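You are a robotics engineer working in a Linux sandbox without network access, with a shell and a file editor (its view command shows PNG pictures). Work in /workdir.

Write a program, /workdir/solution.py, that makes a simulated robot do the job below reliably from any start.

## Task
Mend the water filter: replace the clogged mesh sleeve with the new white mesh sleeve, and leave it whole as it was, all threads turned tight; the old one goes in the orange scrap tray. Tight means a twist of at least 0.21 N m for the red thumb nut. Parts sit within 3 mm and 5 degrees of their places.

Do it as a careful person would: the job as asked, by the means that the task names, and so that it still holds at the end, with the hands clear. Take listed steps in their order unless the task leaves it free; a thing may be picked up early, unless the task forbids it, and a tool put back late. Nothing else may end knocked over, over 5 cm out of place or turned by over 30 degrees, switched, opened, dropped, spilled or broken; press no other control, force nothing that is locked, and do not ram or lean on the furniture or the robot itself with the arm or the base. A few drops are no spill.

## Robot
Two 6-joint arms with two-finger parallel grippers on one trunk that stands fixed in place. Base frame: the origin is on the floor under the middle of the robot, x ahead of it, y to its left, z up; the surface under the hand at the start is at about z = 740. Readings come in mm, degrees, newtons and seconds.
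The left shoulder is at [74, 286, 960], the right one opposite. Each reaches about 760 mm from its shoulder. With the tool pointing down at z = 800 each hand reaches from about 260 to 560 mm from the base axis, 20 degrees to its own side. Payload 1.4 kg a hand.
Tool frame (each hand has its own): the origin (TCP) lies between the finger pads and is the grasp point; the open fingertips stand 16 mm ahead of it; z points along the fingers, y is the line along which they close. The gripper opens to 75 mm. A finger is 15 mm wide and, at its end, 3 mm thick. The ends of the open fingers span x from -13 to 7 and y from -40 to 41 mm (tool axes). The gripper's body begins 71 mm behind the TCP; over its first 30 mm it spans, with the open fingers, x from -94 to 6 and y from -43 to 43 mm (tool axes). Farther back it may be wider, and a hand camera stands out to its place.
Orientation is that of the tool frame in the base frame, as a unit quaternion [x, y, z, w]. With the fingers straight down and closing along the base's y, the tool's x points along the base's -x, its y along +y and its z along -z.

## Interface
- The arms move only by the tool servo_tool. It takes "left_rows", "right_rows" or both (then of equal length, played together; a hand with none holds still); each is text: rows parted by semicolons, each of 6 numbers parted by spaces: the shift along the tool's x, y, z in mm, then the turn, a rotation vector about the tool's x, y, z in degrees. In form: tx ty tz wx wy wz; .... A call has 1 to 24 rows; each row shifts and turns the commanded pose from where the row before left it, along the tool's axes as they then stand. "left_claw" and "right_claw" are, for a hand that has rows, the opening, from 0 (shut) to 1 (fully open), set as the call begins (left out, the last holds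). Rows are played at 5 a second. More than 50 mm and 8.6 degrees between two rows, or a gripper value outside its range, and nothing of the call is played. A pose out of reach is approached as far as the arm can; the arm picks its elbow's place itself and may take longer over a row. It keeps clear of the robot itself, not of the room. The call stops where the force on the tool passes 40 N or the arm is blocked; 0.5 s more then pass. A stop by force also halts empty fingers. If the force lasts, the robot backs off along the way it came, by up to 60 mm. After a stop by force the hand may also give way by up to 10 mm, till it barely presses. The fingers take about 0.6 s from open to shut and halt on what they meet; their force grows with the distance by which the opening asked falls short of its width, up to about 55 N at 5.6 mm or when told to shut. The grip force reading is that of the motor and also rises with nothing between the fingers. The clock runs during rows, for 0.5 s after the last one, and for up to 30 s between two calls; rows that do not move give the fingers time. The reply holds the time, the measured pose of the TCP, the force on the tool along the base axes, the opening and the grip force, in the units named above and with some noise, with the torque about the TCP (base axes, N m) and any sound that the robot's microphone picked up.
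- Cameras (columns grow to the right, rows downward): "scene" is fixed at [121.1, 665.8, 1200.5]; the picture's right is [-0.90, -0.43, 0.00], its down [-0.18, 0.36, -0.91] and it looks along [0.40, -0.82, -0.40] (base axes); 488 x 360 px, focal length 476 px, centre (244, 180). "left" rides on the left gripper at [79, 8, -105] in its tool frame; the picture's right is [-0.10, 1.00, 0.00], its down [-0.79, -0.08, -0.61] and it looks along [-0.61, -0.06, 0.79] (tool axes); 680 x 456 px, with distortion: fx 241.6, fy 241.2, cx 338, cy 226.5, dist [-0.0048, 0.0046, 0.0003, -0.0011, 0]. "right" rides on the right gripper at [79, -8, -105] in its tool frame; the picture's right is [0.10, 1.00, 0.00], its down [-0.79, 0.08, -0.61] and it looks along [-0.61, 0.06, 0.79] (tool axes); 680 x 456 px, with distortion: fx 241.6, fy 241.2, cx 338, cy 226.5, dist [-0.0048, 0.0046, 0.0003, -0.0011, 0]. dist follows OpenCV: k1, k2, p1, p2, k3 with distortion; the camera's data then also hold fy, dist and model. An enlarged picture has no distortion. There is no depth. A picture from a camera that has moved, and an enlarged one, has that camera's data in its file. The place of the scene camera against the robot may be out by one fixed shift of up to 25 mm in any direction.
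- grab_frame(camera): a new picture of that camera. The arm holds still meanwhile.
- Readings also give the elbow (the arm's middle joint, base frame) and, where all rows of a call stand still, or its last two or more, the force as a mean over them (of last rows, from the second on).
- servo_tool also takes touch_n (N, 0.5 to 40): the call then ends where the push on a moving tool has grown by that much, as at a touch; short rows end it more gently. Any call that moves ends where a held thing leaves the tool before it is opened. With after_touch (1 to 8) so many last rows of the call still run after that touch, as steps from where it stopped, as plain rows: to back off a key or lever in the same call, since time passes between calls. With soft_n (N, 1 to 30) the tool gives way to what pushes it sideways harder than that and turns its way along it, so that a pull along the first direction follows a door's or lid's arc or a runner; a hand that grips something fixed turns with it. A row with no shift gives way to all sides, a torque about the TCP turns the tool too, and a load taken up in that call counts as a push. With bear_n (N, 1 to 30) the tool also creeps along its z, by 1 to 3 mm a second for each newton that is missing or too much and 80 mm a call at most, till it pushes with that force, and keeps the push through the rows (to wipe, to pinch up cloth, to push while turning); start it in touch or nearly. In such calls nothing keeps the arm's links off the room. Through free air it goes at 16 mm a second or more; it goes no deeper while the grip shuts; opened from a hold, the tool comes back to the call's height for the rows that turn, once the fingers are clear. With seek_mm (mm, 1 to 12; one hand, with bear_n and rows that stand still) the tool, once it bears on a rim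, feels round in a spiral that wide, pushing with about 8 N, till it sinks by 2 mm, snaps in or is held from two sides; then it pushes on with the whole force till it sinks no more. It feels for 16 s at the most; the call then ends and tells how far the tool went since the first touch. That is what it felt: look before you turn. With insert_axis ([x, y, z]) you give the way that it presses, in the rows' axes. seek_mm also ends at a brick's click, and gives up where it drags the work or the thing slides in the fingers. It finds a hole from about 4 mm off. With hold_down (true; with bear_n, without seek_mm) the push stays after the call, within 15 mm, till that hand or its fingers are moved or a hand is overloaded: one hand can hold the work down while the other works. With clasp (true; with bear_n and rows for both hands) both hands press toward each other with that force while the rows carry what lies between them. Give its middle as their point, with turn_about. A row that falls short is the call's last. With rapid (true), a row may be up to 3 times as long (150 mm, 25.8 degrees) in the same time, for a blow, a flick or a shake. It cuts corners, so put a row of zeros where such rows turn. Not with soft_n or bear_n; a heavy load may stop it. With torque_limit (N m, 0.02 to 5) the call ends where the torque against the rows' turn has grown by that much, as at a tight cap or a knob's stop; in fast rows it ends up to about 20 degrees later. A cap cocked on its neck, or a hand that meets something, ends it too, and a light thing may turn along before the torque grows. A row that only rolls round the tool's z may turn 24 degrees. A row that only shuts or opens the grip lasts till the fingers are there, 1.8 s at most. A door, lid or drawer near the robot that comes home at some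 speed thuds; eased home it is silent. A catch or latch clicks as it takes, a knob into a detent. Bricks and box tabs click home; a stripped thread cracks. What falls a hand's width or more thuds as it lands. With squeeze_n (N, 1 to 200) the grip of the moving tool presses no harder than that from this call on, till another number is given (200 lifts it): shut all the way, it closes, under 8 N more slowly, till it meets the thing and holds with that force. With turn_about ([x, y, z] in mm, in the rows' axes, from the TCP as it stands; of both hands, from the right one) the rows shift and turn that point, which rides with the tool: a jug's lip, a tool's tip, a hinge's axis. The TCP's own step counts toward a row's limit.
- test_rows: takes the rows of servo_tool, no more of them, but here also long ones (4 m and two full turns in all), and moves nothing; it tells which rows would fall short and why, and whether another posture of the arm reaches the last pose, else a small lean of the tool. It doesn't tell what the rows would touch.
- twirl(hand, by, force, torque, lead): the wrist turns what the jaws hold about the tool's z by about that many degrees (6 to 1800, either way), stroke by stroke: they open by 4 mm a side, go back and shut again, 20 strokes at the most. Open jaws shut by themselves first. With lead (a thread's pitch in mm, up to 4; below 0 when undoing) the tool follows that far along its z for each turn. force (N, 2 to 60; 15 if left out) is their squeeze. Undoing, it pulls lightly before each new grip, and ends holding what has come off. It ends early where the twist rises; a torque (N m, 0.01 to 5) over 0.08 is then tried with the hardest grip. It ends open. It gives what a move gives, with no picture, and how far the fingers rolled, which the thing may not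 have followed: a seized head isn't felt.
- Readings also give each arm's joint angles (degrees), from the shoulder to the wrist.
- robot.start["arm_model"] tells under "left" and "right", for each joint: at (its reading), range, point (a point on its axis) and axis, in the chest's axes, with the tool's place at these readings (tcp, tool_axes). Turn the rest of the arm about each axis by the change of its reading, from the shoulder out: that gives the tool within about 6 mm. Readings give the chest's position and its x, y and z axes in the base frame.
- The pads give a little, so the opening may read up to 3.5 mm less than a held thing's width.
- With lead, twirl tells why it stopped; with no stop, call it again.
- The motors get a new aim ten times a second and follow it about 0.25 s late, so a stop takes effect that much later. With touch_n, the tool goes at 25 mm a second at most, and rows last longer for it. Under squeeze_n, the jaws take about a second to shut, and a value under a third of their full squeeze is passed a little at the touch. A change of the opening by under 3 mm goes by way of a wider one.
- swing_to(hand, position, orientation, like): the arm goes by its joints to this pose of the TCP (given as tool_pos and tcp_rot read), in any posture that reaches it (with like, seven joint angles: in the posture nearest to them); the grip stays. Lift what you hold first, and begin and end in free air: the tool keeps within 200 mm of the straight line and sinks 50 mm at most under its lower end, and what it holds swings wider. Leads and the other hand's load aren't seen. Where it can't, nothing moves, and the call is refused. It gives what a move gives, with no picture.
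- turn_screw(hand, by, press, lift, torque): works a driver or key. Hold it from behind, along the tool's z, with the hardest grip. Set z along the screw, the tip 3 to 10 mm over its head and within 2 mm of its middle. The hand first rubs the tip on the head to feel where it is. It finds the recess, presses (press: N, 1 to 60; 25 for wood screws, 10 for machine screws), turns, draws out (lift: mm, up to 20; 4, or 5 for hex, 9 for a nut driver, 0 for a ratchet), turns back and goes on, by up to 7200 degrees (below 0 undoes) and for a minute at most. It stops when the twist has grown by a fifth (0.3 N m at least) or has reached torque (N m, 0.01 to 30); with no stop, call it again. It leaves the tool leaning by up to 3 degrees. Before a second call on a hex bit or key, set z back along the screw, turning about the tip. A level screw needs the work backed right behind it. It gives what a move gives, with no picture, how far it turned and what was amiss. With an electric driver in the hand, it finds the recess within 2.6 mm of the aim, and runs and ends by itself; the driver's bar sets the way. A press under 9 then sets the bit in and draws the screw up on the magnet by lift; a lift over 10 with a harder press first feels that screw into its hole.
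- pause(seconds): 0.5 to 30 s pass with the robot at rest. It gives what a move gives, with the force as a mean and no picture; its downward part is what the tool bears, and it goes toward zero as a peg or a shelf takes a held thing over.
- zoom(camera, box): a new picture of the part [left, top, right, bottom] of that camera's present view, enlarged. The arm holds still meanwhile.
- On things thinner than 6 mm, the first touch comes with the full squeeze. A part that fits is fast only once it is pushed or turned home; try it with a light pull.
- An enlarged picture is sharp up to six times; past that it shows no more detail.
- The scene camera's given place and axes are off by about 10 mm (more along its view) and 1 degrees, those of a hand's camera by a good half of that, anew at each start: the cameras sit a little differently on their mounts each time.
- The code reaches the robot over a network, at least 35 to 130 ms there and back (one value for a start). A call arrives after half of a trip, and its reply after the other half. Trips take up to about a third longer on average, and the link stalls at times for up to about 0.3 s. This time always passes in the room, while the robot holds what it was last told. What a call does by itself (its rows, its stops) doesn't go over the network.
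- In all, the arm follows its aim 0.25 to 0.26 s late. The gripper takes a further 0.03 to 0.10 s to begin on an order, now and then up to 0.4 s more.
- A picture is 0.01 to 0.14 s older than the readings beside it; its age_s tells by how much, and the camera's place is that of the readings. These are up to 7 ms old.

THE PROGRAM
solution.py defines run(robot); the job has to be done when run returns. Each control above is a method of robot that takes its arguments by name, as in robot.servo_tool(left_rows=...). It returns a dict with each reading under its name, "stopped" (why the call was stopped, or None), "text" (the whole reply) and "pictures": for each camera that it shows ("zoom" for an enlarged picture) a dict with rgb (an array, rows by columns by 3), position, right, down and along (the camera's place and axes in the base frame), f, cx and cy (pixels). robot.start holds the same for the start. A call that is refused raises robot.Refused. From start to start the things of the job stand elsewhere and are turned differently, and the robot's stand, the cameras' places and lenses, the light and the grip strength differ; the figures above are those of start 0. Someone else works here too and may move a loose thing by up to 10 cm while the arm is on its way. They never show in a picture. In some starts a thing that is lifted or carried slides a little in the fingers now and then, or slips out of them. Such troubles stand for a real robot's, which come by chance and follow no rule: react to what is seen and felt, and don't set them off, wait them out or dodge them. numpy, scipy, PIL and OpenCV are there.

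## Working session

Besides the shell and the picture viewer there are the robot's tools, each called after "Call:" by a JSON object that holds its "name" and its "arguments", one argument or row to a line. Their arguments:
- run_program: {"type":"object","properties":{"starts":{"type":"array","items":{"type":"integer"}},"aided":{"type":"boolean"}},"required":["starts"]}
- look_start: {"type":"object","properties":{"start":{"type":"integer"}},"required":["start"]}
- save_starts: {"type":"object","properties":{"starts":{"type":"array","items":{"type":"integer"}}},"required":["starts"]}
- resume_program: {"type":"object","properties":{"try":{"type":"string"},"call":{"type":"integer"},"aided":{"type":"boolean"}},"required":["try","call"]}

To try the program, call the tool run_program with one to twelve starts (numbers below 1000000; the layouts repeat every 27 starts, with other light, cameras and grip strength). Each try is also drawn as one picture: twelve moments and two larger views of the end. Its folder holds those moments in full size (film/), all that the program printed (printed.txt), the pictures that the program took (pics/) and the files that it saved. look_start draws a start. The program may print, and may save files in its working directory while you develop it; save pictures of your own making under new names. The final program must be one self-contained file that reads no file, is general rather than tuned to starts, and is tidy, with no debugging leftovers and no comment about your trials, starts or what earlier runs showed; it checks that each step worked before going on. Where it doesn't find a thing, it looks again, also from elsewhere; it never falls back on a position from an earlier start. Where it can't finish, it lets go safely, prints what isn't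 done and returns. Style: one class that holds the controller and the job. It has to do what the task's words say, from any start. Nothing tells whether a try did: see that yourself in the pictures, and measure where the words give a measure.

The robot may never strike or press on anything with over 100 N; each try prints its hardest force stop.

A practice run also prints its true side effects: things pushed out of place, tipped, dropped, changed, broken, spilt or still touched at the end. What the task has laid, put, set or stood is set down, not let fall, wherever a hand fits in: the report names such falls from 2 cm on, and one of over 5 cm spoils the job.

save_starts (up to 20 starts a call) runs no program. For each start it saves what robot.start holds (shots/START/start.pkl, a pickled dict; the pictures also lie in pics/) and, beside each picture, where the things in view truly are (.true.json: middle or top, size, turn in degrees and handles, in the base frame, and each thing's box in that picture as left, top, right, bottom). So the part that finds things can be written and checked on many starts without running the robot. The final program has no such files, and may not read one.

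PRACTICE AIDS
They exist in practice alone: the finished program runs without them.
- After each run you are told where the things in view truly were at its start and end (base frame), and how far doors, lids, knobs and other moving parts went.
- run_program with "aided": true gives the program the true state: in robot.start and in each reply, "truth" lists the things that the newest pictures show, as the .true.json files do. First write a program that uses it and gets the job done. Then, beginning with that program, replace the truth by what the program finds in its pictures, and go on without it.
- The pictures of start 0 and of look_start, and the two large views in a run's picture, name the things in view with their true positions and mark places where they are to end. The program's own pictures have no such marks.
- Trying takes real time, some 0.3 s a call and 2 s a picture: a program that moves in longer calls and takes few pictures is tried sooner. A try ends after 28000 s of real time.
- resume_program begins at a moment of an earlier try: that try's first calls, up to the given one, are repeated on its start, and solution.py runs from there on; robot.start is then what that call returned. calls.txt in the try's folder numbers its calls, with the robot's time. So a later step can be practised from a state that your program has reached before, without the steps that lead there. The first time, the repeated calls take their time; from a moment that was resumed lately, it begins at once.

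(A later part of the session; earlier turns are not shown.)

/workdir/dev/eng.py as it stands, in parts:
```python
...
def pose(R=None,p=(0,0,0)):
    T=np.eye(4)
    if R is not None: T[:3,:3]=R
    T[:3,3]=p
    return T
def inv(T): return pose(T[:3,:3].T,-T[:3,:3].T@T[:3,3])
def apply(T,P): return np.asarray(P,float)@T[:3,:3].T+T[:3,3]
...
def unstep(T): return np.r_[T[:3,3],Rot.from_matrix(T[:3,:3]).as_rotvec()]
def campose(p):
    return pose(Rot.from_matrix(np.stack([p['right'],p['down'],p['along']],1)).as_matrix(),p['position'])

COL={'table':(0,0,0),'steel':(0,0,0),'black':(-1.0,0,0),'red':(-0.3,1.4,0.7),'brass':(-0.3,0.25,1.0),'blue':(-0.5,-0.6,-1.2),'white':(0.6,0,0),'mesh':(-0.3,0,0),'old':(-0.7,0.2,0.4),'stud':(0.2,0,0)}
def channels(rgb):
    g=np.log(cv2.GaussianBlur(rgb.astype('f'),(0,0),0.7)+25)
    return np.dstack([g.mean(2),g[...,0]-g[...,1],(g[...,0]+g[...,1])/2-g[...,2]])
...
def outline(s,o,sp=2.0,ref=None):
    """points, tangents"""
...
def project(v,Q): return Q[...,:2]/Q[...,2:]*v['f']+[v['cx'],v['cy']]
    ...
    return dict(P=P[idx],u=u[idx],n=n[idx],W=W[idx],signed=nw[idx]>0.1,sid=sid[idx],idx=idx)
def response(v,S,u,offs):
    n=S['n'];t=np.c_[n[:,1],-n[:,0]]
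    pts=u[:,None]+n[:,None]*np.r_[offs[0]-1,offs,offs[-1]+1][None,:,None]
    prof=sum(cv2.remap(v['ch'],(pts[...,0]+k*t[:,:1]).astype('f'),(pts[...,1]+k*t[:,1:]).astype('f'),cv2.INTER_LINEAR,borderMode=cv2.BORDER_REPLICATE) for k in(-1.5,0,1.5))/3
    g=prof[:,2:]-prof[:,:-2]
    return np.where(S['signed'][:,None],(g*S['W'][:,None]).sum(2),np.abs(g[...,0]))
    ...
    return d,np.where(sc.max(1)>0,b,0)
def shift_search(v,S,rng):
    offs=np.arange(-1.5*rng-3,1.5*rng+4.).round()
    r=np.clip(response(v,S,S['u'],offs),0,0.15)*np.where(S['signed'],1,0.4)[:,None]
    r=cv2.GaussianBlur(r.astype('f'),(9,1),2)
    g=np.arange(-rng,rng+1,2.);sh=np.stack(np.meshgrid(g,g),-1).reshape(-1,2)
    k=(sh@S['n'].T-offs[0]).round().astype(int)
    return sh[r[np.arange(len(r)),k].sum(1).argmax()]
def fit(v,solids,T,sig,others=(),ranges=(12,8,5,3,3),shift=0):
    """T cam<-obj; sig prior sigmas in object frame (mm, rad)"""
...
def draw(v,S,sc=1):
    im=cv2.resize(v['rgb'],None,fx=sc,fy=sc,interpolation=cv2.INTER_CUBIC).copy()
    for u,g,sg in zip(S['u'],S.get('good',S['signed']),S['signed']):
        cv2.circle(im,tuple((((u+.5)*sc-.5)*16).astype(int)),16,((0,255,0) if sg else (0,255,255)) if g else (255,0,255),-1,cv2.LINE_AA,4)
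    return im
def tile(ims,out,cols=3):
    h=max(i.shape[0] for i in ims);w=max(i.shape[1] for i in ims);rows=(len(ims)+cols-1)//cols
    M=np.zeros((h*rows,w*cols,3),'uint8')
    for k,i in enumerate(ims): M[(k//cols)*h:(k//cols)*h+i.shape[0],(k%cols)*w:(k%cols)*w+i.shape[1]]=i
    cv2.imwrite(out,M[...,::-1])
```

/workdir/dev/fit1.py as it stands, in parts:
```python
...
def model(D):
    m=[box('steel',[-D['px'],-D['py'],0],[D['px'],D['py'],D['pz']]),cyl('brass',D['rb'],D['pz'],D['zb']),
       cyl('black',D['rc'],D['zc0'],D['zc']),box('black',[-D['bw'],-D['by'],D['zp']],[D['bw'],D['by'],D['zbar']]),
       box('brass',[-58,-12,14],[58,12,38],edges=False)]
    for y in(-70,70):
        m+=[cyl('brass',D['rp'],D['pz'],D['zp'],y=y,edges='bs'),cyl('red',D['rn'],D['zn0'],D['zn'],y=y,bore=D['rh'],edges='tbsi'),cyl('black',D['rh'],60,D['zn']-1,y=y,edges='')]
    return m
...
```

View /workdir/dev/m.png

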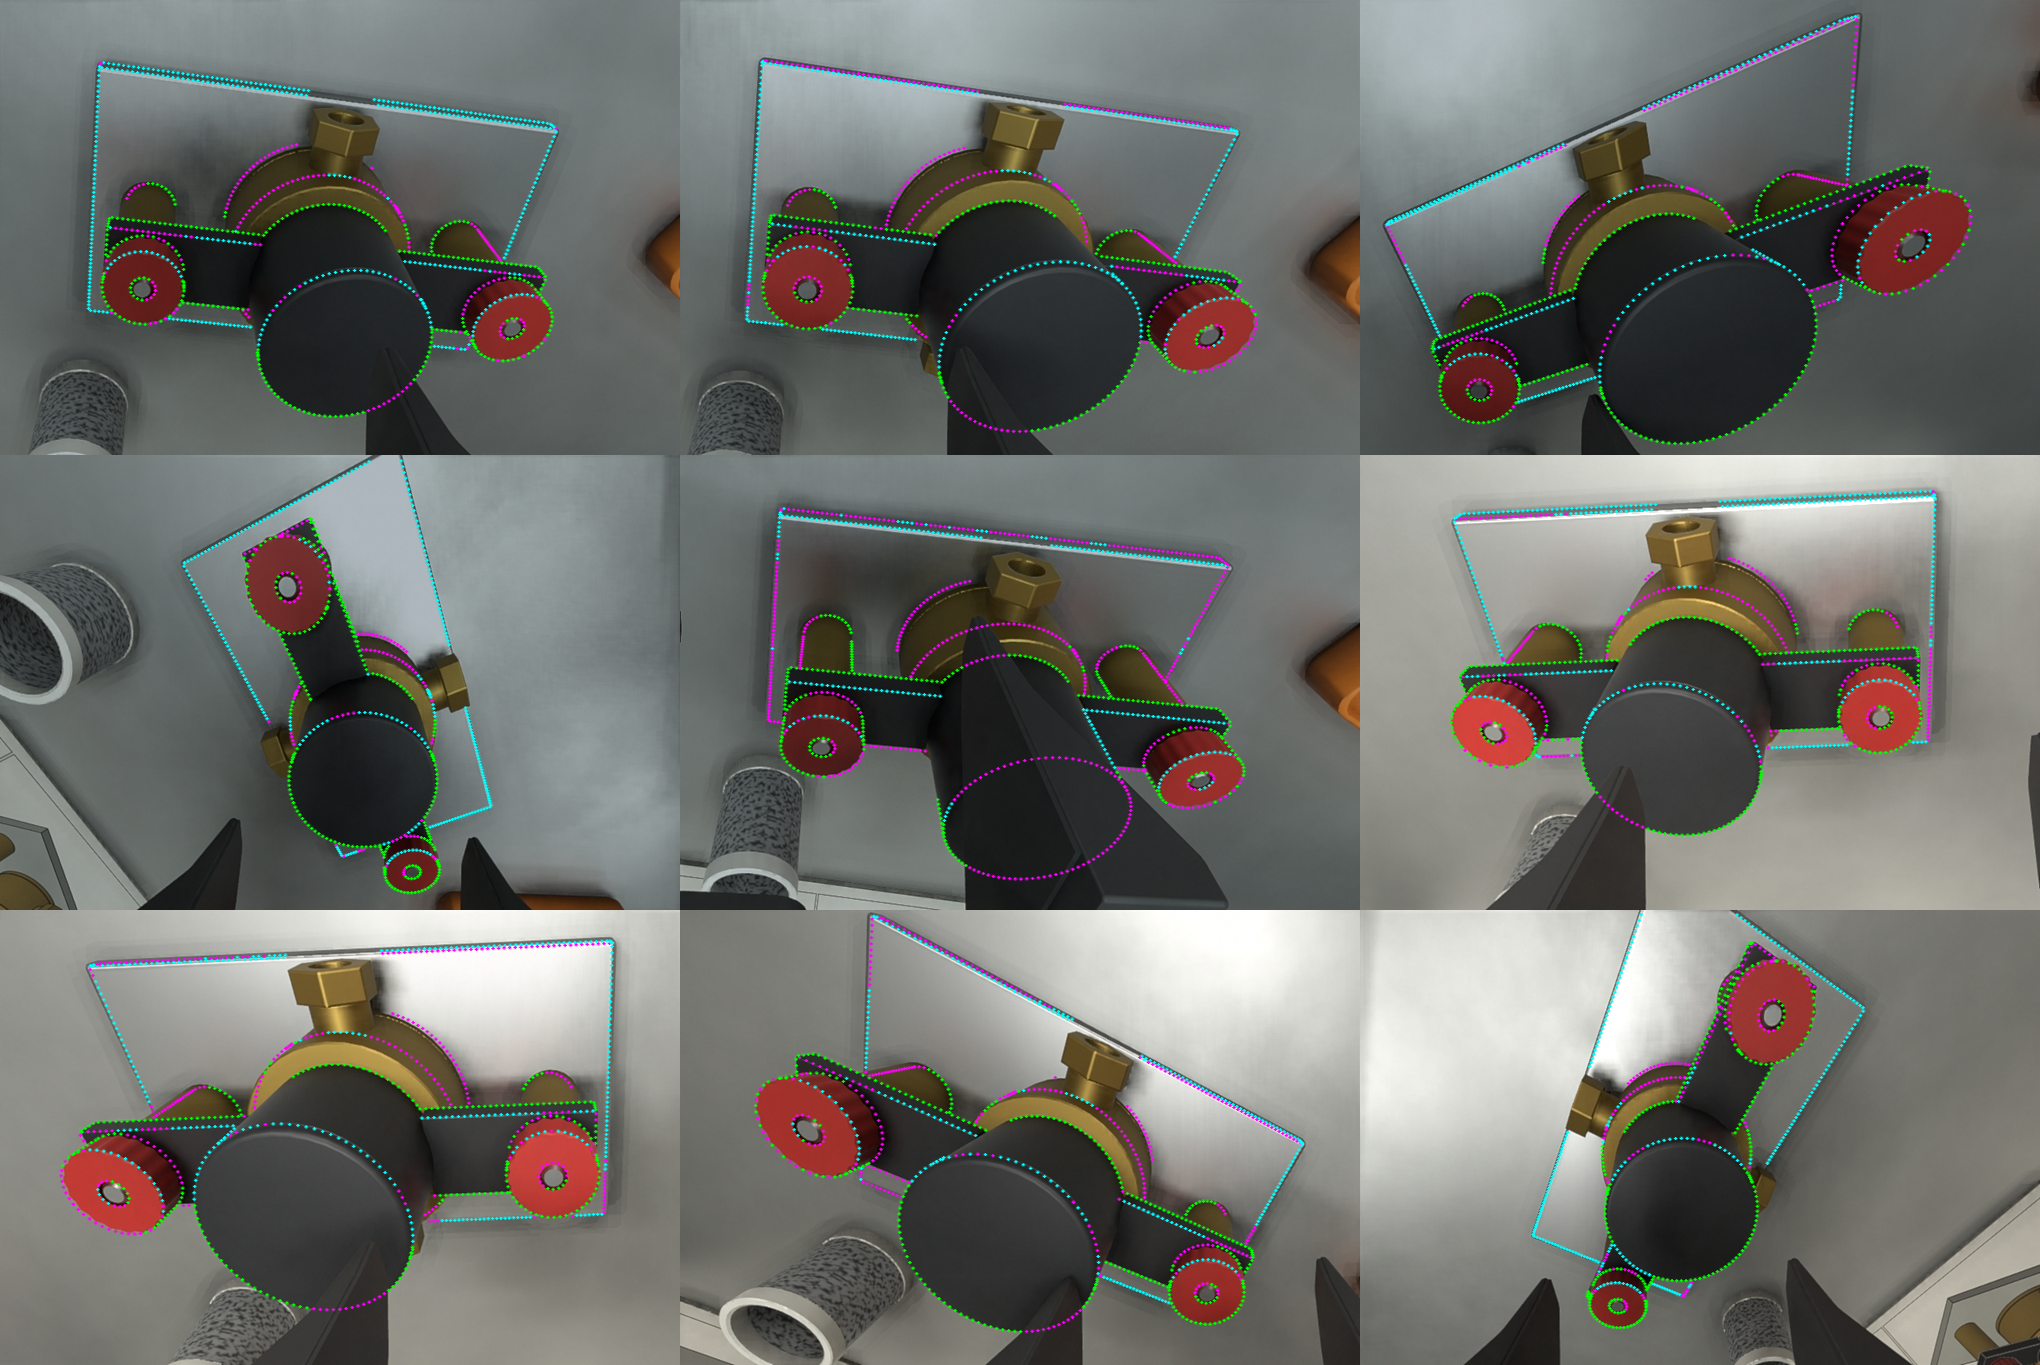

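```bash
cd /workdir; python3 - <<'EOF'
s=open('dev/eng.py').read()
a=s.index('def response');b=s.index('def shift_search')
s=s[:a]+'''def profiles(v,S,offs):
    n=S['n'];t=np.c_[n[:,1],-n[:,0]]
    pts=S['u'][:,None]+n[:,None]*offs[None,:,None]
    return sum(cv2.remap(v['ch'],(pts[...,0]+k*t[:,:1]).astype('f'),(pts[...,1]+k*t[:,1:]).astype('f'),cv2.INTER_LINEAR,borderMode=cv2.BORDER_REPLICATE) for k in(-1.5,0,1.5))/3
MIX=np.array([[1/3,1/3,1/3],[1,-1,0],[.5,.5,-1]]).T
def response(S,prof):
    c=np.log(prof+25)@MIX
    g=c[:,2:]-c[:,:-2]
    return np.where(S['signed'][:,None],(g*S['W'][:,None]).sum(2),np.abs(g[...,0]))
def search(v,S,rng):
    offs=np.arange(-rng-3,rng+4.)
    prof=profiles(v,S,np.arange(-rng-4,rng+5.));r=response(S,prof)
    peak=(r[:,3:-3]>=r[:,2:-4])&(r[:,3:-3]>=r[:,4:-2])
    sc=np.where(peak,np.sqrt(np.maximum(r[:,3:-3],0))*np.exp(-0.5*(offs[3:-3]/(0.8*rng))**2),0)
    k=sc.argmax(1)+3;i=np.arange(len(k));st=np.where(sc.max(1)>0,r[i,k],0)
    g=prof[:,2:]-prof[:,:-2];lin=(g*g[i,k][:,None]).sum(2)
    k=k+np.array([lin[i,k+j] for j in (-2,-1,0,1,2)]).argmax(0)-2
    a,b,c=lin[i,k-1],lin[i,k],lin[i,k+1]
    return offs[k]+np.clip(0.5*(a-c)/np.minimum(a-2*b+c,-1e-9),-.5,.5),st
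'''+s[b:]
s=s.replace("r=np.clip(response(v,S,S['u'],offs),0,0.15)","r=np.clip(response(S,profiles(v,S,np.r_[offs[0]-1,offs,offs[-1]+1])),0,0.15)")
a=s.index('def channels');b=s.index('def cyl')
s=s[:a]+"def channels(rgb): return cv2.GaussianBlur(rgb.astype('f'),(0,0),0.7)\n"+s[b:]
open('dev/eng.py','w').write(s)
EOF
cat > dev/ba.py <<'EOF'
import sys,pickle; sys.path.insert(0,'/workdir/dev')
from eng import *
def adjust(views,model,D,free,iters=4,rng=(6,4,3,3),sig=[20,20,20,.1,.1,.1]):
    """views: list of [v,T] or [v,T,model,others]"""
    D=dict(D)
    for it in range(iters):
        A=np.eye(len(free))*1e-2;b=np.zeros(len(free));good=[]
        for vw in views:
            v=vw[0];md=vw[2] if len(vw)>2 else model;others=vw[3] if len(vw)>3 else ()
            m=md(D);T,S=fit(v,m,vw[1],sig,others,ranges=(rng[it],)*2);vw[1]=T;o=inv(T)[:3,3];good.append(S['good'].mean())
            def pts(D2): return np.vstack([outline(s,o,2.0,r)[0] for s,r in zip(md(D2),m)])[S['idx']]
            P=pts(D);Q=apply(T,P);res=((S['tgt']-project(v,Q))*S['n']).sum(1)
            gq=np.c_[S['n'],-(S['n']*Q[:,:2]).sum(1)/Q[:,2]]*v['f']/Q[:,2:];go=gq@T[:3,:3];J=np.c_[go,np.cross(P,go)]
            K=np.stack([((pts({**D,k:D[k]+.01})-P)*go).sum(1)/.01 for k in free],1)
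            w=S['w0']/(1+(res/(rng[it]/2))**2)**2
            H=J.T@(J*w[:,None])+np.diag(1/np.array(sig)**2);C=J.T@(K*w[:,None]);G=C.T@np.linalg.inv(H)
            A+=K.T@(K*w[:,None])-G@C;b+=K.T@(w*res)-G@(J.T@(w*res))
        x=np.linalg.solve(A,b)
        for k,d in zip(free,x): D[k]=round(float(D[k]+d),2)
        print(np.mean(good).round(3),D)
    return D
if __name__=='__main__':
    from fit1 import model,DIM
    V=pickle.load(open('dev/views1.pkl','rb'))
    views=[[e['pic'],T] for r,e,T in V]
    DIM.update(zb=50,rb=35,zn0=71)
    D=adjust(views[::2],model,DIM,[k for k in DIM if k not in('zn',)],6,(8,8,6,4,3,3))
    ims=[]
    for v,T in views[0:60:7][:9]:
        T,S=fit(v,model(D),T,[20,20,20,.1,.1,.1]);ims.append(draw(v,S))
    tile(ims,'dev/m.png')
EOF
export OMP_NUM_THREADS=1; time python3 dev/ba.py
```

```text
0.0 {'px': 55.0, 'py': 95.0, 'pz': 8.0, 'rb': 35.0, 'zb': 50.0, 'rp': 11.0, 'zp': 55.0, 'bw': 14.0, 'by': 85.0, 'zbar': 64.0, 'rn': 14.7, 'zn0': 71.0, 'zn': 82, 'rc': 29.5, 'zc': 108.5, 'zc0': 55.0, 'rh': 4.5}
0.0 {'px': 55.0, 'py': 95.0, 'pz': 8.0, 'rb': 35.0, 'zb': 50.0, 'rp': 11.0, 'zp': 55.0, 'bw': 14.0, 'by': 85.0, 'zbar': 64.0, 'rn': 14.7, 'zn0': 71.0, 'zn': 82, 'rc': 29.5, 'zc': 108.5, 'zc0': 55.0, 'rh': 4.5}
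0.0 {'px': 55.0, 'py': 95.0, 'pz': 8.0, 'rb': 35.0, 'zb': 50.0, 'rp': 11.0, 'zp': 55.0, 'bw': 14.0, 'by': 85.0, 'zbar': 64.0, 'rn': 14.7, 'zn0': 71.0, 'zn': 82, 'rc': 29.5, 'zc': 108.5, 'zc0': 55.0, 'rh': 4.5}
0.0 {'px': 55.0, 'py': 95.0, 'pz': 8.0, 'rb': 35.0, 'zb': 50.0, 'rp': 11.0, 'zp': 55.0, 'bw': 14.0, 'by': 85.0, 'zbar': 64.0, 'rn': 14.7, 'zn0': 71.0, 'zn': 82, 'rc': 29.5, 'zc': 108.5, 'zc0': 55.0, 'rh': 4.5}
0.0 {'px': 55.0, 'py': 95.0, 'pz': 8.0, 'rb': 35.0, 'zb': 50.0, 'rp': 11.0, 'zp': 55.0, 'bw': 14.0, 'by': 85.0, 'zbar': 64.0, 'rn': 14.7, 'zn0': 71.0, 'zn': 82, 'rc': 29.5, 'zc': 108.5, 'zc0': 55.0, 'rh': 4.5}
0.0 {'px': 55.0, 'py': 95.0, 'pz': 8.0, 'rb': 35.0, 'zb': 50.0, 'rp': 11.0, 'zp': 55.0, 'bw': 14.0, 'by': 85.0, 'zbar': 64.0, 'rn': 14.7, 'zn0': 71.0, 'zn': 82, 'rc': 29.5, 'zc': 108.5, 'zc0': 55.0, 'rh': 4.5}
real	0m27.337s
user	0m26.028s
sys	0m1.014s
```

View /workdir/dev/m.png

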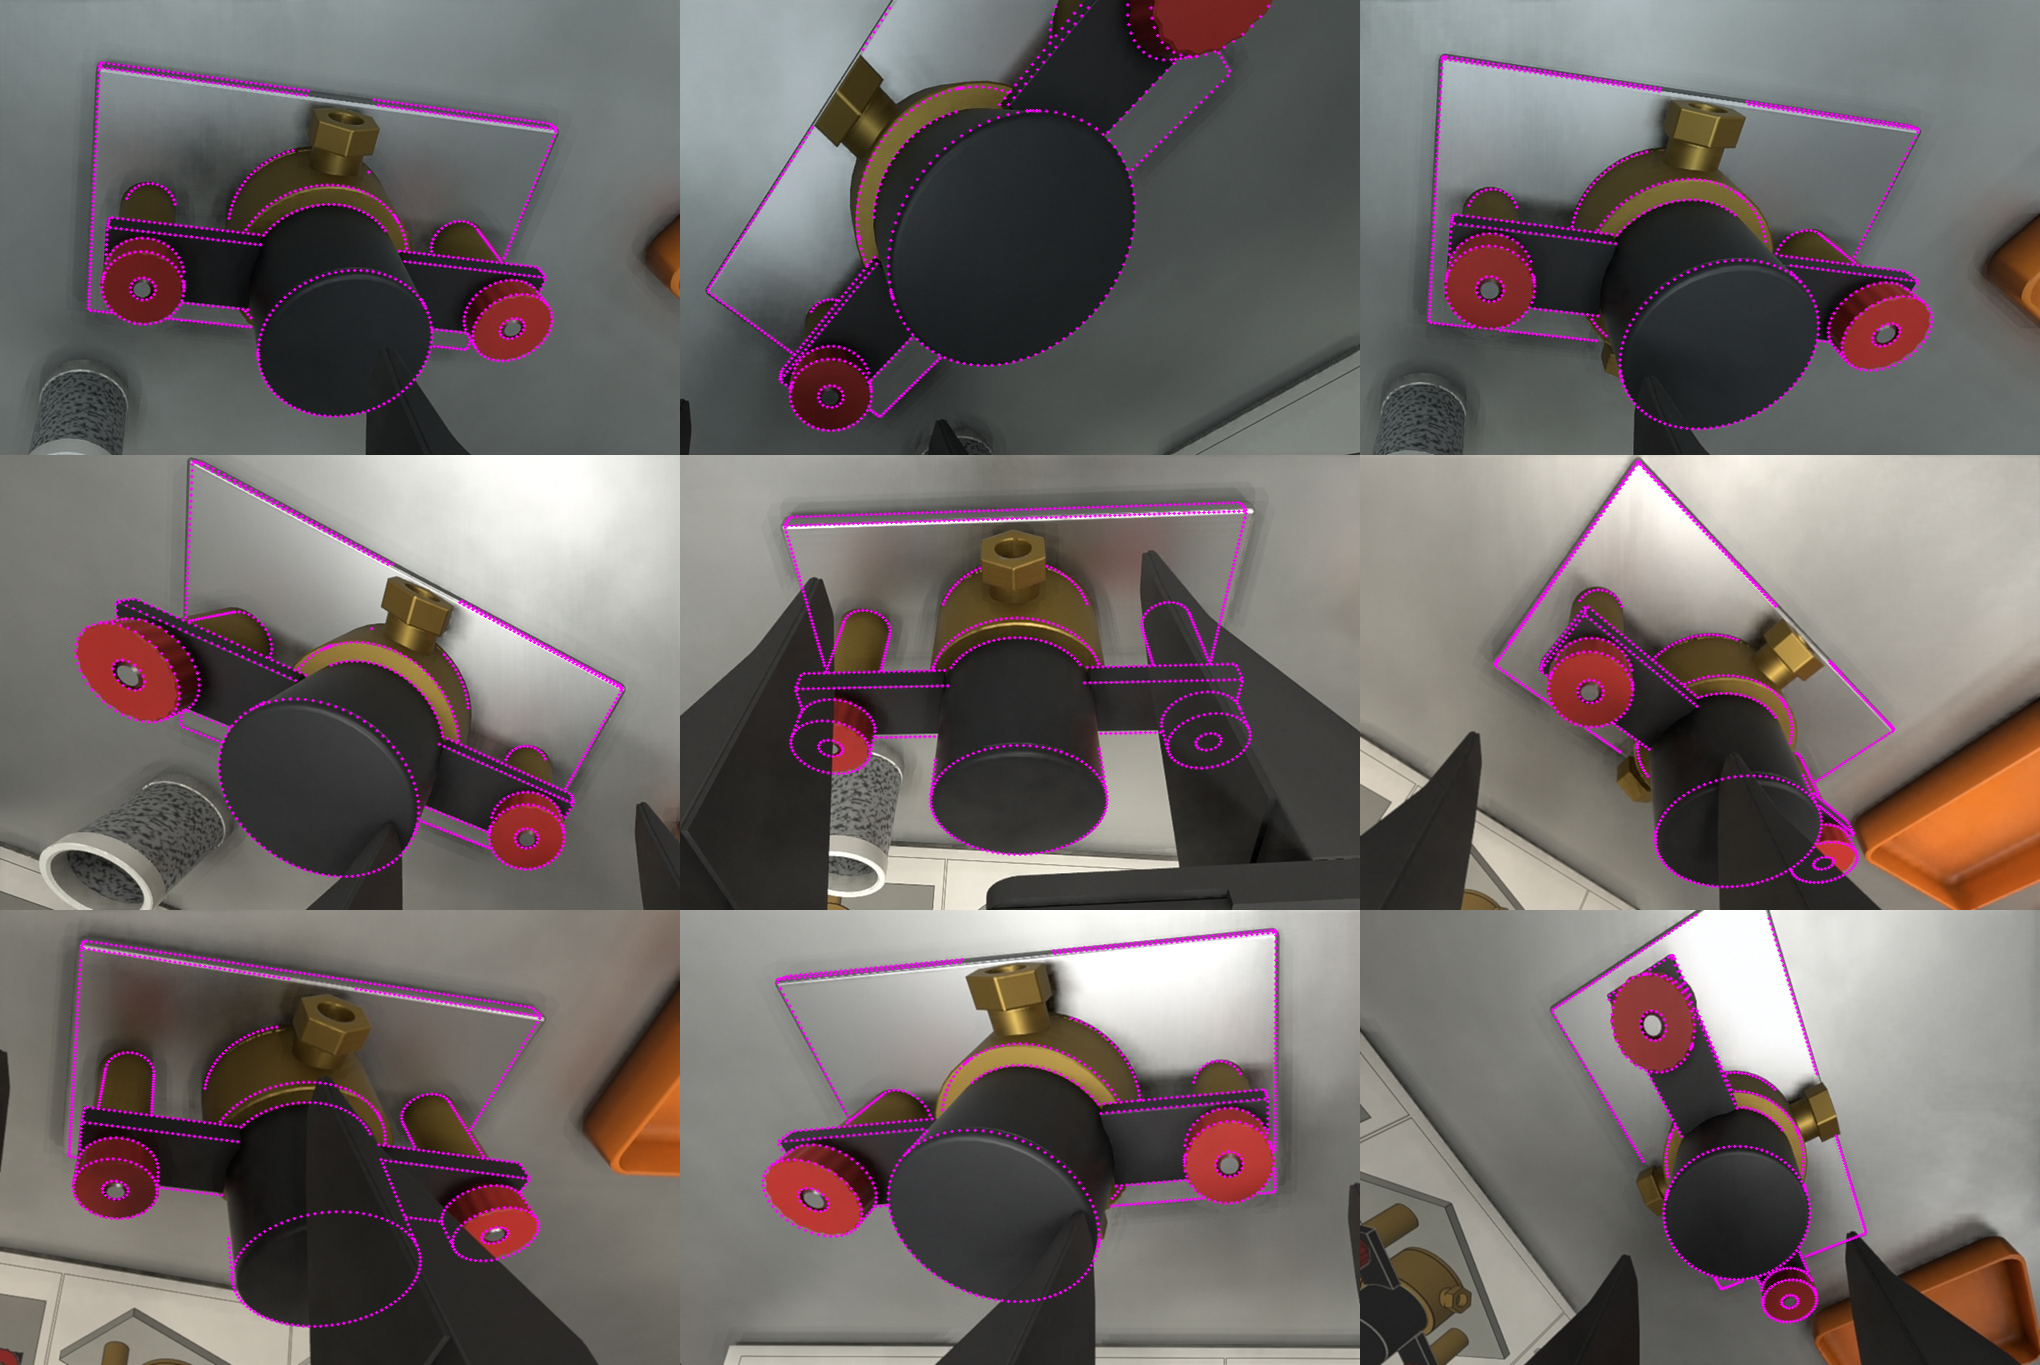

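```bash
cd /workdir; export OMP_NUM_THREADS=1; sed -i "s/    views=\[\[e\['pic'\],T\] for r,e,T in V\]/    views=[[{k:x for k,x in e['pic'].items() if k!='ch'},T] for r,e,T in V]; del V/" dev/ba.py; time python3 dev/ba.py
```

```text
0.676 {'px': 54.36, 'py': 94.11, 'pz': 10.43, 'rb': 35.72, 'zb': 54.96, 'rp': 11.65, 'zp': 55.62, 'bw': 13.81, 'by': 84.89, 'zbar': 64.23, 'rn': 14.64, 'zn0': 71.17, 'zn': 82, 'rc': 29.41, 'zc': 108.56, 'zc0': 56.33, 'rh': 4.05}
0.784 {'px': 54.17, 'py': 93.69, 'pz': 11.62, 'rb': 35.78, 'zb': 55.45, 'rp': 11.76, 'zp': 55.9, 'bw': 13.78, 'by': 84.81, 'zbar': 64.45, 'rn': 14.64, 'zn0': 71.29, 'zn': 82, 'rc': 29.33, 'zc': 108.66, 'zc0': 56.35, 'rh': 3.94}
0.822 {'px': 54.15, 'py': 93.52, 'pz': 12.04, 'rb': 35.76, 'zb': 55.44, 'rp': 11.75, 'zp': 56.0, 'bw': 13.78, 'by': 84.78, 'zbar': 64.5, 'rn': 14.64, 'zn0': 71.31, 'zn': 82, 'rc': 29.28, 'zc': 108.74, 'zc0': 56.29, 'rh': 3.9}
0.834 {'px': 54.19, 'py': 93.48, 'pz': 12.09, 'rb': 35.78, 'zb': 55.28, 'rp': 11.75, 'zp': 56.08, 'bw': 13.81, 'by': 84.79, 'zbar': 64.42, 'rn': 14.64, 'zn0': 71.31, 'zn': 82, 'rc': 29.29, 'zc': 108.72, 'zc0': 56.34, 'rh': 3.91}
0.842 {'px': 54.23, 'py': 93.46, 'pz': 12.1, 'rb': 35.8, 'zb': 55.16, 'rp': 11.77, 'zp': 56.14, 'bw': 13.84, 'by': 84.8, 'zbar': 64.35, 'rn': 14.64, 'zn0': 71.33, 'zn': 82, 'rc': 29.31, 'zc': 108.69, 'zc0': 56.41, 'rh': 3.9}
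0.839 {'px': 54.25, 'py': 93.46, 'pz': 12.09, 'rb': 35.81, 'zb': 55.11, 'rp': 11.78, 'zp': 56.16, 'bw': 13.85, 'by': 84.8, 'zbar': 64.32, 'rn': 14.64, 'zn0': 71.33, 'zn': 82, 'rc': 29.32, 'zc': 108.67, 'zc0': 56.44, 'rh': 3.9}
real	0m27.891s
user	0m26.353s
sys	0m0.948s
```

View /workdir/dev/m.png

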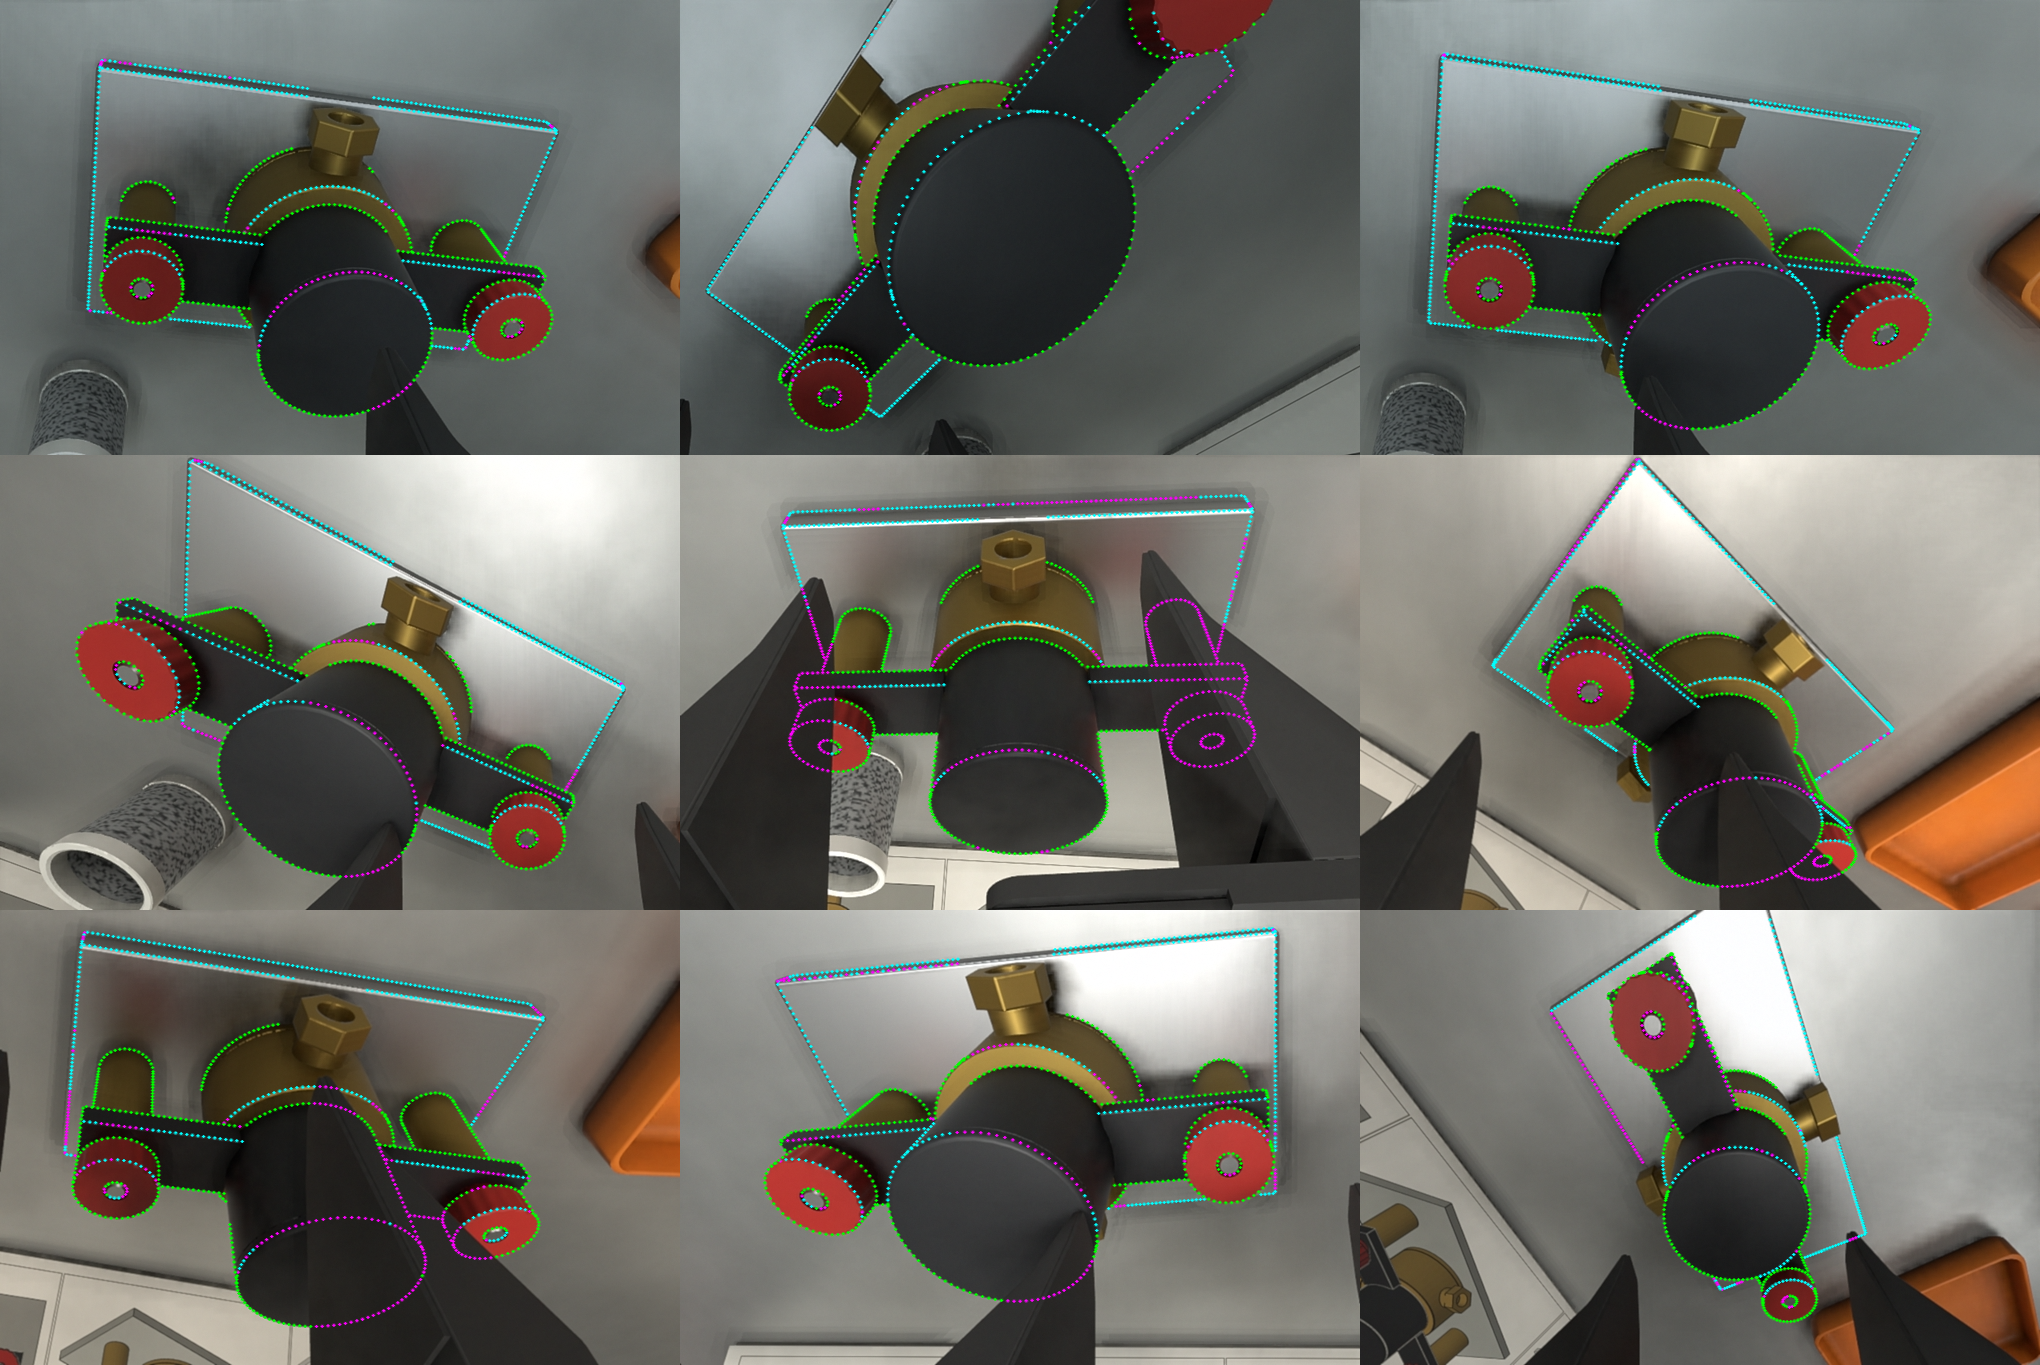

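```bash
cd /workdir; export OMP_NUM_THREADS=1; cat > dev/kin.py <<'EOF'
import sys,pickle; sys.path.insert(0,'/workdir/dev')
from eng import *
J6=[0,1,3,4,5,6]
def rotm(a,t):
    K=np.array([[0,-a[2],a[1]],[a[2],0,-a[0]],[-a[1],a[0],0]]);return np.eye(3)+np.sin(t)*K+(1-np.cos(t))*K@K
class Arm:
    def __init__(s,start,h):
        m=start['arm_model'][h];s.at=np.array(m['at'])[J6];c=np.array([0,0,960.])
        s.P=np.array(m['point'])[J6]+c;s.A=np.array(m['axis'])[J6];s.A/=np.linalg.norm(s.A,axis=1)[:,None]
        s.T0=pose(Rot.from_matrix(np.array(m['tool_axes']).T).as_matrix(),m['tcp']+c)
    def fk(s,q,jac=False):
        T=np.eye(4);ax=[];pt=[]
        for p,a,t in zip(s.P,s.A,np.radians(q-s.at)):
            ax.append(T[:3,:3]@a);pt.append(apply(T,p));R=rotm(a,t);T=T@pose(R,p-R@p)
        T=T@s.T0
        if not jac: return T
        ax=np.array(ax);return T,np.vstack([np.cross(ax,T[:3,3]-pt).T,ax.T])*np.pi/180,np.array(pt),ax
    def ik(s,T,q):
        q=np.array(q,float)
        for i in range(30):
            C,J,_,_=s.fk(q,True);e=np.r_[T[:3,3]-C[:3,3],Rot.from_matrix(T[:3,:3]@C[:3,:3].T).as_rotvec()]
            d=np.linalg.solve(J,e);q+=d/max(1,np.abs(d).max()/15)
            if np.abs(d).max()<1e-4:break
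        return q
def toolpose(r,h): return pose(Rot.from_quat(r[h+'_tcp_rot']).as_matrix(),r[h+'_tool_pos'])
DEG=np.array([1,1,1,57.3,57.3,57.3])
EOF
cat > dev/cal1.py <<'EOF'
from kin import *
from fit1 import model
from scipy.optimize import least_squares
np.set_printoptions(linewidth=200,suppress=True,precision=2)
D={'px': 54.25, 'py': 93.46, 'pz': 12.09, 'rb': 35.81, 'zb': 55.11, 'rp': 11.78, 'zp': 56.16, 'bw': 13.85, 'by': 84.8, 'zbar': 64.32, 'rn': 14.64, 'zn0': 71.33, 'zn': 82, 'rc': 29.32, 'zc': 108.67, 'zc0': 56.44, 'rh': 3.9}
V=pickle.load(open('dev/views1.pkl','rb'));out={}
for run in ('007_start16','007_start14'):
    L=pickle.load(open(f'runs/{run}/log.pkl','rb'))
    for h in('right','left'):
        A=Arm(L['start'],h);rows=[]
        for r,e,T in V:
            if r!=run or e['cam']!=h: continue
            v={k:x for k,x in e['pic'].items() if k!='ch'}
            T,S=fit(v,model(D),T,[20,20,20,.1,.1,.1],ranges=(6,4,3,3))
            q=np.array(e['reply'][h+'_joint angles'])[J6];Tt=toolpose(e['reply'],h)
            print(unstep(inv(A.fk(q))@Tt)*DEG,unstep(inv(Tt)@campose(v))*DEG)
            rows.append((q,Tt,campose(v),T,S['H'],S['good'].mean()))
        out[run,h]=(L['start']['arm_model'],rows)
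pickle.dump(out,open('dev/cal1.pkl','wb'))
EOF
python3 dev/cal1.py
```

```text
[-0.18 -0.03 -0.39 -0.01  0.01 -0.02] [  79.61   -7.3  -104.53  -30.53  -27.79   81.12]
[-0.39 -0.29 -0.03  0.03 -0.03 -0.02] [  79.81   -6.99 -104.84  -30.6   -27.77   81.07]
[ 0.1   0.13  0.08 -0.09  0.03 -0.03] [  79.71   -7.06 -104.92  -30.46  -27.79   81.11]
[-0.45  0.16 -0.54 -0.06 -0.1  -0.06] [  79.68   -7.29 -104.54  -30.53  -27.76   81.1 ]
[ 0.46 -0.01  0.17 -0.03  0.02  0.03] [  79.41   -6.99 -104.71  -30.48  -27.8    81.01]
[ 0.17 -0.29 -0.16  0.03  0.07  0.02] [  79.41   -7.12 -104.61  -30.58  -27.77   81.1 ]
[-0.23  0.07 -0.31 -0.01 -0.16  0.03] [  79.73   -7.38 -105.06  -30.54  -27.62   81.07]
[ 0.27 -0.05 -0.56 -0.05 -0.01 -0.17] [  80.05   -7.85 -104.51  -30.53  -27.77   81.19]
[ 0.18 -0.24  0.16 -0.03  0.1   0.01] [  79.1    -7.16 -104.77  -30.54  -27.8    81.05]
[-0.06 -0.39 -0.75  0.02 -0.01  0.04] [  79.19   -7.3  -104.45  -30.56  -27.78   81.06]
[-0.25 -0.33 -0.42  0.11 -0.1  -0.05] [  79.59   -7.86 -104.86  -30.58  -27.66   81.19]
[-0.02 -0.09 -0.2   0.03  0.11  0.08] [  80.28   -8.07 -104.56  -30.7   -27.72   80.97]
[-0.2   0.05 -0.    0.1  -0.02 -0.01] [  79.77   -7.23 -104.72  -30.6   -27.72   81.14]
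[ 0.08 -0.11 -0.1   0.06 -0.09 -0.04] [  79.52   -7.26 -104.69  -30.52  -27.71   81.14]
[-0.06  0.03 -0.05  0.06 -0.07  0.04] [  79.3    -7.44 -104.92  -30.57  -27.71   81.09]
[-0.24 -0.16 -0.25  0.05 -0.15  0.05] [  79.38    7.01 -104.4   -28.35  -31.34   91.73]
[-0.13 -0.   -0.54  0.09 -0.1   0.05] [  79.42    6.86 -104.41  -28.4   -31.32   91.73]
[-0.05 -0.2  -0.29  0.04 -0.06  0.05] [  79.33    6.97 -104.13  -28.37  -31.33   91.74]
[-0.3   0.71 -0.02 -0.06 -0.08  0.07] [  79.38    6.5  -103.99  -28.37  -31.39   91.66]
[-0.01 -0.43 -0.4  -0.02 -0.05  0.16] [  79.36    7.24 -104.1   -28.44  -31.42   91.68]
[ 0.12  0.38 -0.01 -0.02 -0.03 -0.03] [  79.11    7.23 -104.31  -28.39  -31.39   91.79]
[ 0.25  0.13  0.14 -0.   -0.04 -0.  ] [  79.63    7.12 -104.21  -28.42  -31.33   91.79]
[ 0.01 -0.27 -0.07  0.06  0.02  0.08] [  79.96    7.4  -104.27  -28.42  -31.33   91.69]
[-0.25  0.34 -0.24 -0.05 -0.07 -0.01] [  78.99    7.21 -104.31  -28.48  -31.39   91.74]
[-0.37 -0.09 -0.17 -0.05 -0.04  0.12] [  79.08    7.31 -104.09  -28.46  -31.46   91.68]
[0.52 0.24 0.15 0.02 0.15 0.01] [  80.07    7.45 -104.27  -28.54  -31.37   91.76]
[ 0.34  0.28  0.17 -0.02 -0.02 -0.01] [  79.83    7.63 -104.26  -28.38  -31.33   91.79]
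[ 0.38 -0.31  0.23  0.06  0.13  0.04] [  79.63    7.14 -104.22  -28.53  -31.42   91.78]
[-0.11 -0.17  0.02 -0.02 -0.01  0.07] [  79.53    7.22 -104.1   -28.41  -31.44   91.69]
[-0.19  0.2   0.07 -0.05 -0.06 -0.03] [  79.49    7.15 -104.74  -28.34  -31.4    91.76]
[-0.05  0.13  0.5   0.04 -0.07 -0.01] [  78.6    -7.99 -105.1   -30.55  -27.61   81.1 ]
[-0.31 -0.31  0.23 -0.01  0.05 -0.01] [  78.67   -7.86 -104.73  -30.64  -27.76   81.06]
[ 0.48 -0.05  0.16  0.12  0.09 -0.01] [  78.41   -8.1  -104.64  -30.64  -27.68   81.11]
[ 0.03  0.27 -0.45 -0.07 -0.03  0.01] [  78.66   -8.27 -104.59  -30.58  -27.69   81.08]
[ 0.27  0.36 -0.52 -0.06  0.08  0.02] [  78.66   -8.21 -104.48  -30.63  -27.76   81.04]
[-0.17 -0.42  0.16  0.02 -0.01  0.12] [  79.06   -8.44 -104.9   -30.64  -27.67   81.02]
[-0.06 -0.26 -0.1  -0.02 -0.04  0.03] [  78.     -7.61 -104.6   -30.59  -27.69   81.04]
[-0.13 -0.05 -0.18  0.01  0.07 -0.01] [  79.04   -7.02 -104.69  -30.61  -27.73   81.05]
[ 0.13  0.3  -0.07 -0.04  0.04  0.07] [  79.23   -8.54 -104.69  -30.58  -27.72   80.95]
[-0.25  0.06  0.06  0.04  0.02  0.01] [  79.44   -8.9  -105.02  -30.72  -27.76   81.01]
[ 0.31  0.45  0.04 -0.02  0.1   0.01] [  78.44   -7.84 -104.78  -30.66  -27.71   81.06]
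[ 0.14  0.44 -0.18 -0.1  -0.04 -0.06] [  78.35   -7.25 -104.87  -30.48  -27.7    81.12]
[-0.11  0.23 -0.42 -0.14 -0.02  0.  ] [  78.69   -7.73 -104.9   -30.58  -27.75   81.04]
[-0.   -0.06  0.07  0.07 -0.02  0.02] [  78.35   -8.21 -105.06  -30.64  -27.61   81.1 ]
[ 0.15 -0.13  0.13  0.01  0.07  0.05] [  78.32   -8.14 -104.6   -30.64  -27.7    81.  ]
[ 0.34 -0.2  -0.1   0.04 -0.01  0.04] [  80.95    8.5  -103.    -28.45  -31.29   91.73]
[-0.05  0.16 -0.04 -0.07  0.04  0.04] [  80.94    8.89 -102.85  -28.5   -31.48   91.63]
[-0.23  0.09 -0.16  0.08 -0.02 -0.07] [  80.94    8.87 -102.58  -28.56  -31.29   91.78]
[ 0.06  0.3  -0.29 -0.01  0.06 -0.13] [  81.01    8.84 -102.63  -28.51  -31.37   91.81]
[-0.04 -0.35 -0.14  0.12 -0.09 -0.02] [  80.86    9.04 -102.93  -28.53  -31.26   91.81]
[ 0.2   0.33 -0.06  0.07  0.03 -0.07] [  81.06    8.39 -103.05  -28.52  -31.29   91.77]
[-0.23  0.44  0.51 -0.06 -0.06 -0.12] [  80.6     8.61 -103.1   -28.44  -31.26   91.85]
[-0.01  0.14 -0.02  0.02  0.01 -0.03] [  79.98    8.16 -102.97  -28.48  -31.32   91.73]
[-0.03  0.12 -0.4  -0.14  0.01 -0.01] [  81.71    8.34 -102.7   -28.39  -31.41   91.7 ]
[ 0.06  0.16  0.2  -0.01 -0.02 -0.14] [  81.4     8.37 -102.96  -28.48  -31.41   91.82]
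[ 0.06 -0.09  0.02  0.07 -0.01 -0.  ] [  80.3     8.31 -102.75  -28.48  -31.31   91.78]
[ 0.17  0.06 -0.17 -0.01 -0.01  0.02] [  80.26    8.32 -102.65  -28.48  -31.34   91.68]
[ 0.5   0.28  0.37 -0.07  0.08  0.07] [  81.02    8.45 -103.01  -28.51  -31.3    91.69]
[-0.07  0.14  0.12 -0.01 -0.04 -0.04] [  81.06    8.72 -103.07  -28.49  -31.3    91.76]
[ 0.47 -0.26 -0.27 -0.06 -0.01  0.1 ] [  80.77    8.89 -102.73  -28.43  -31.33   91.69]
```

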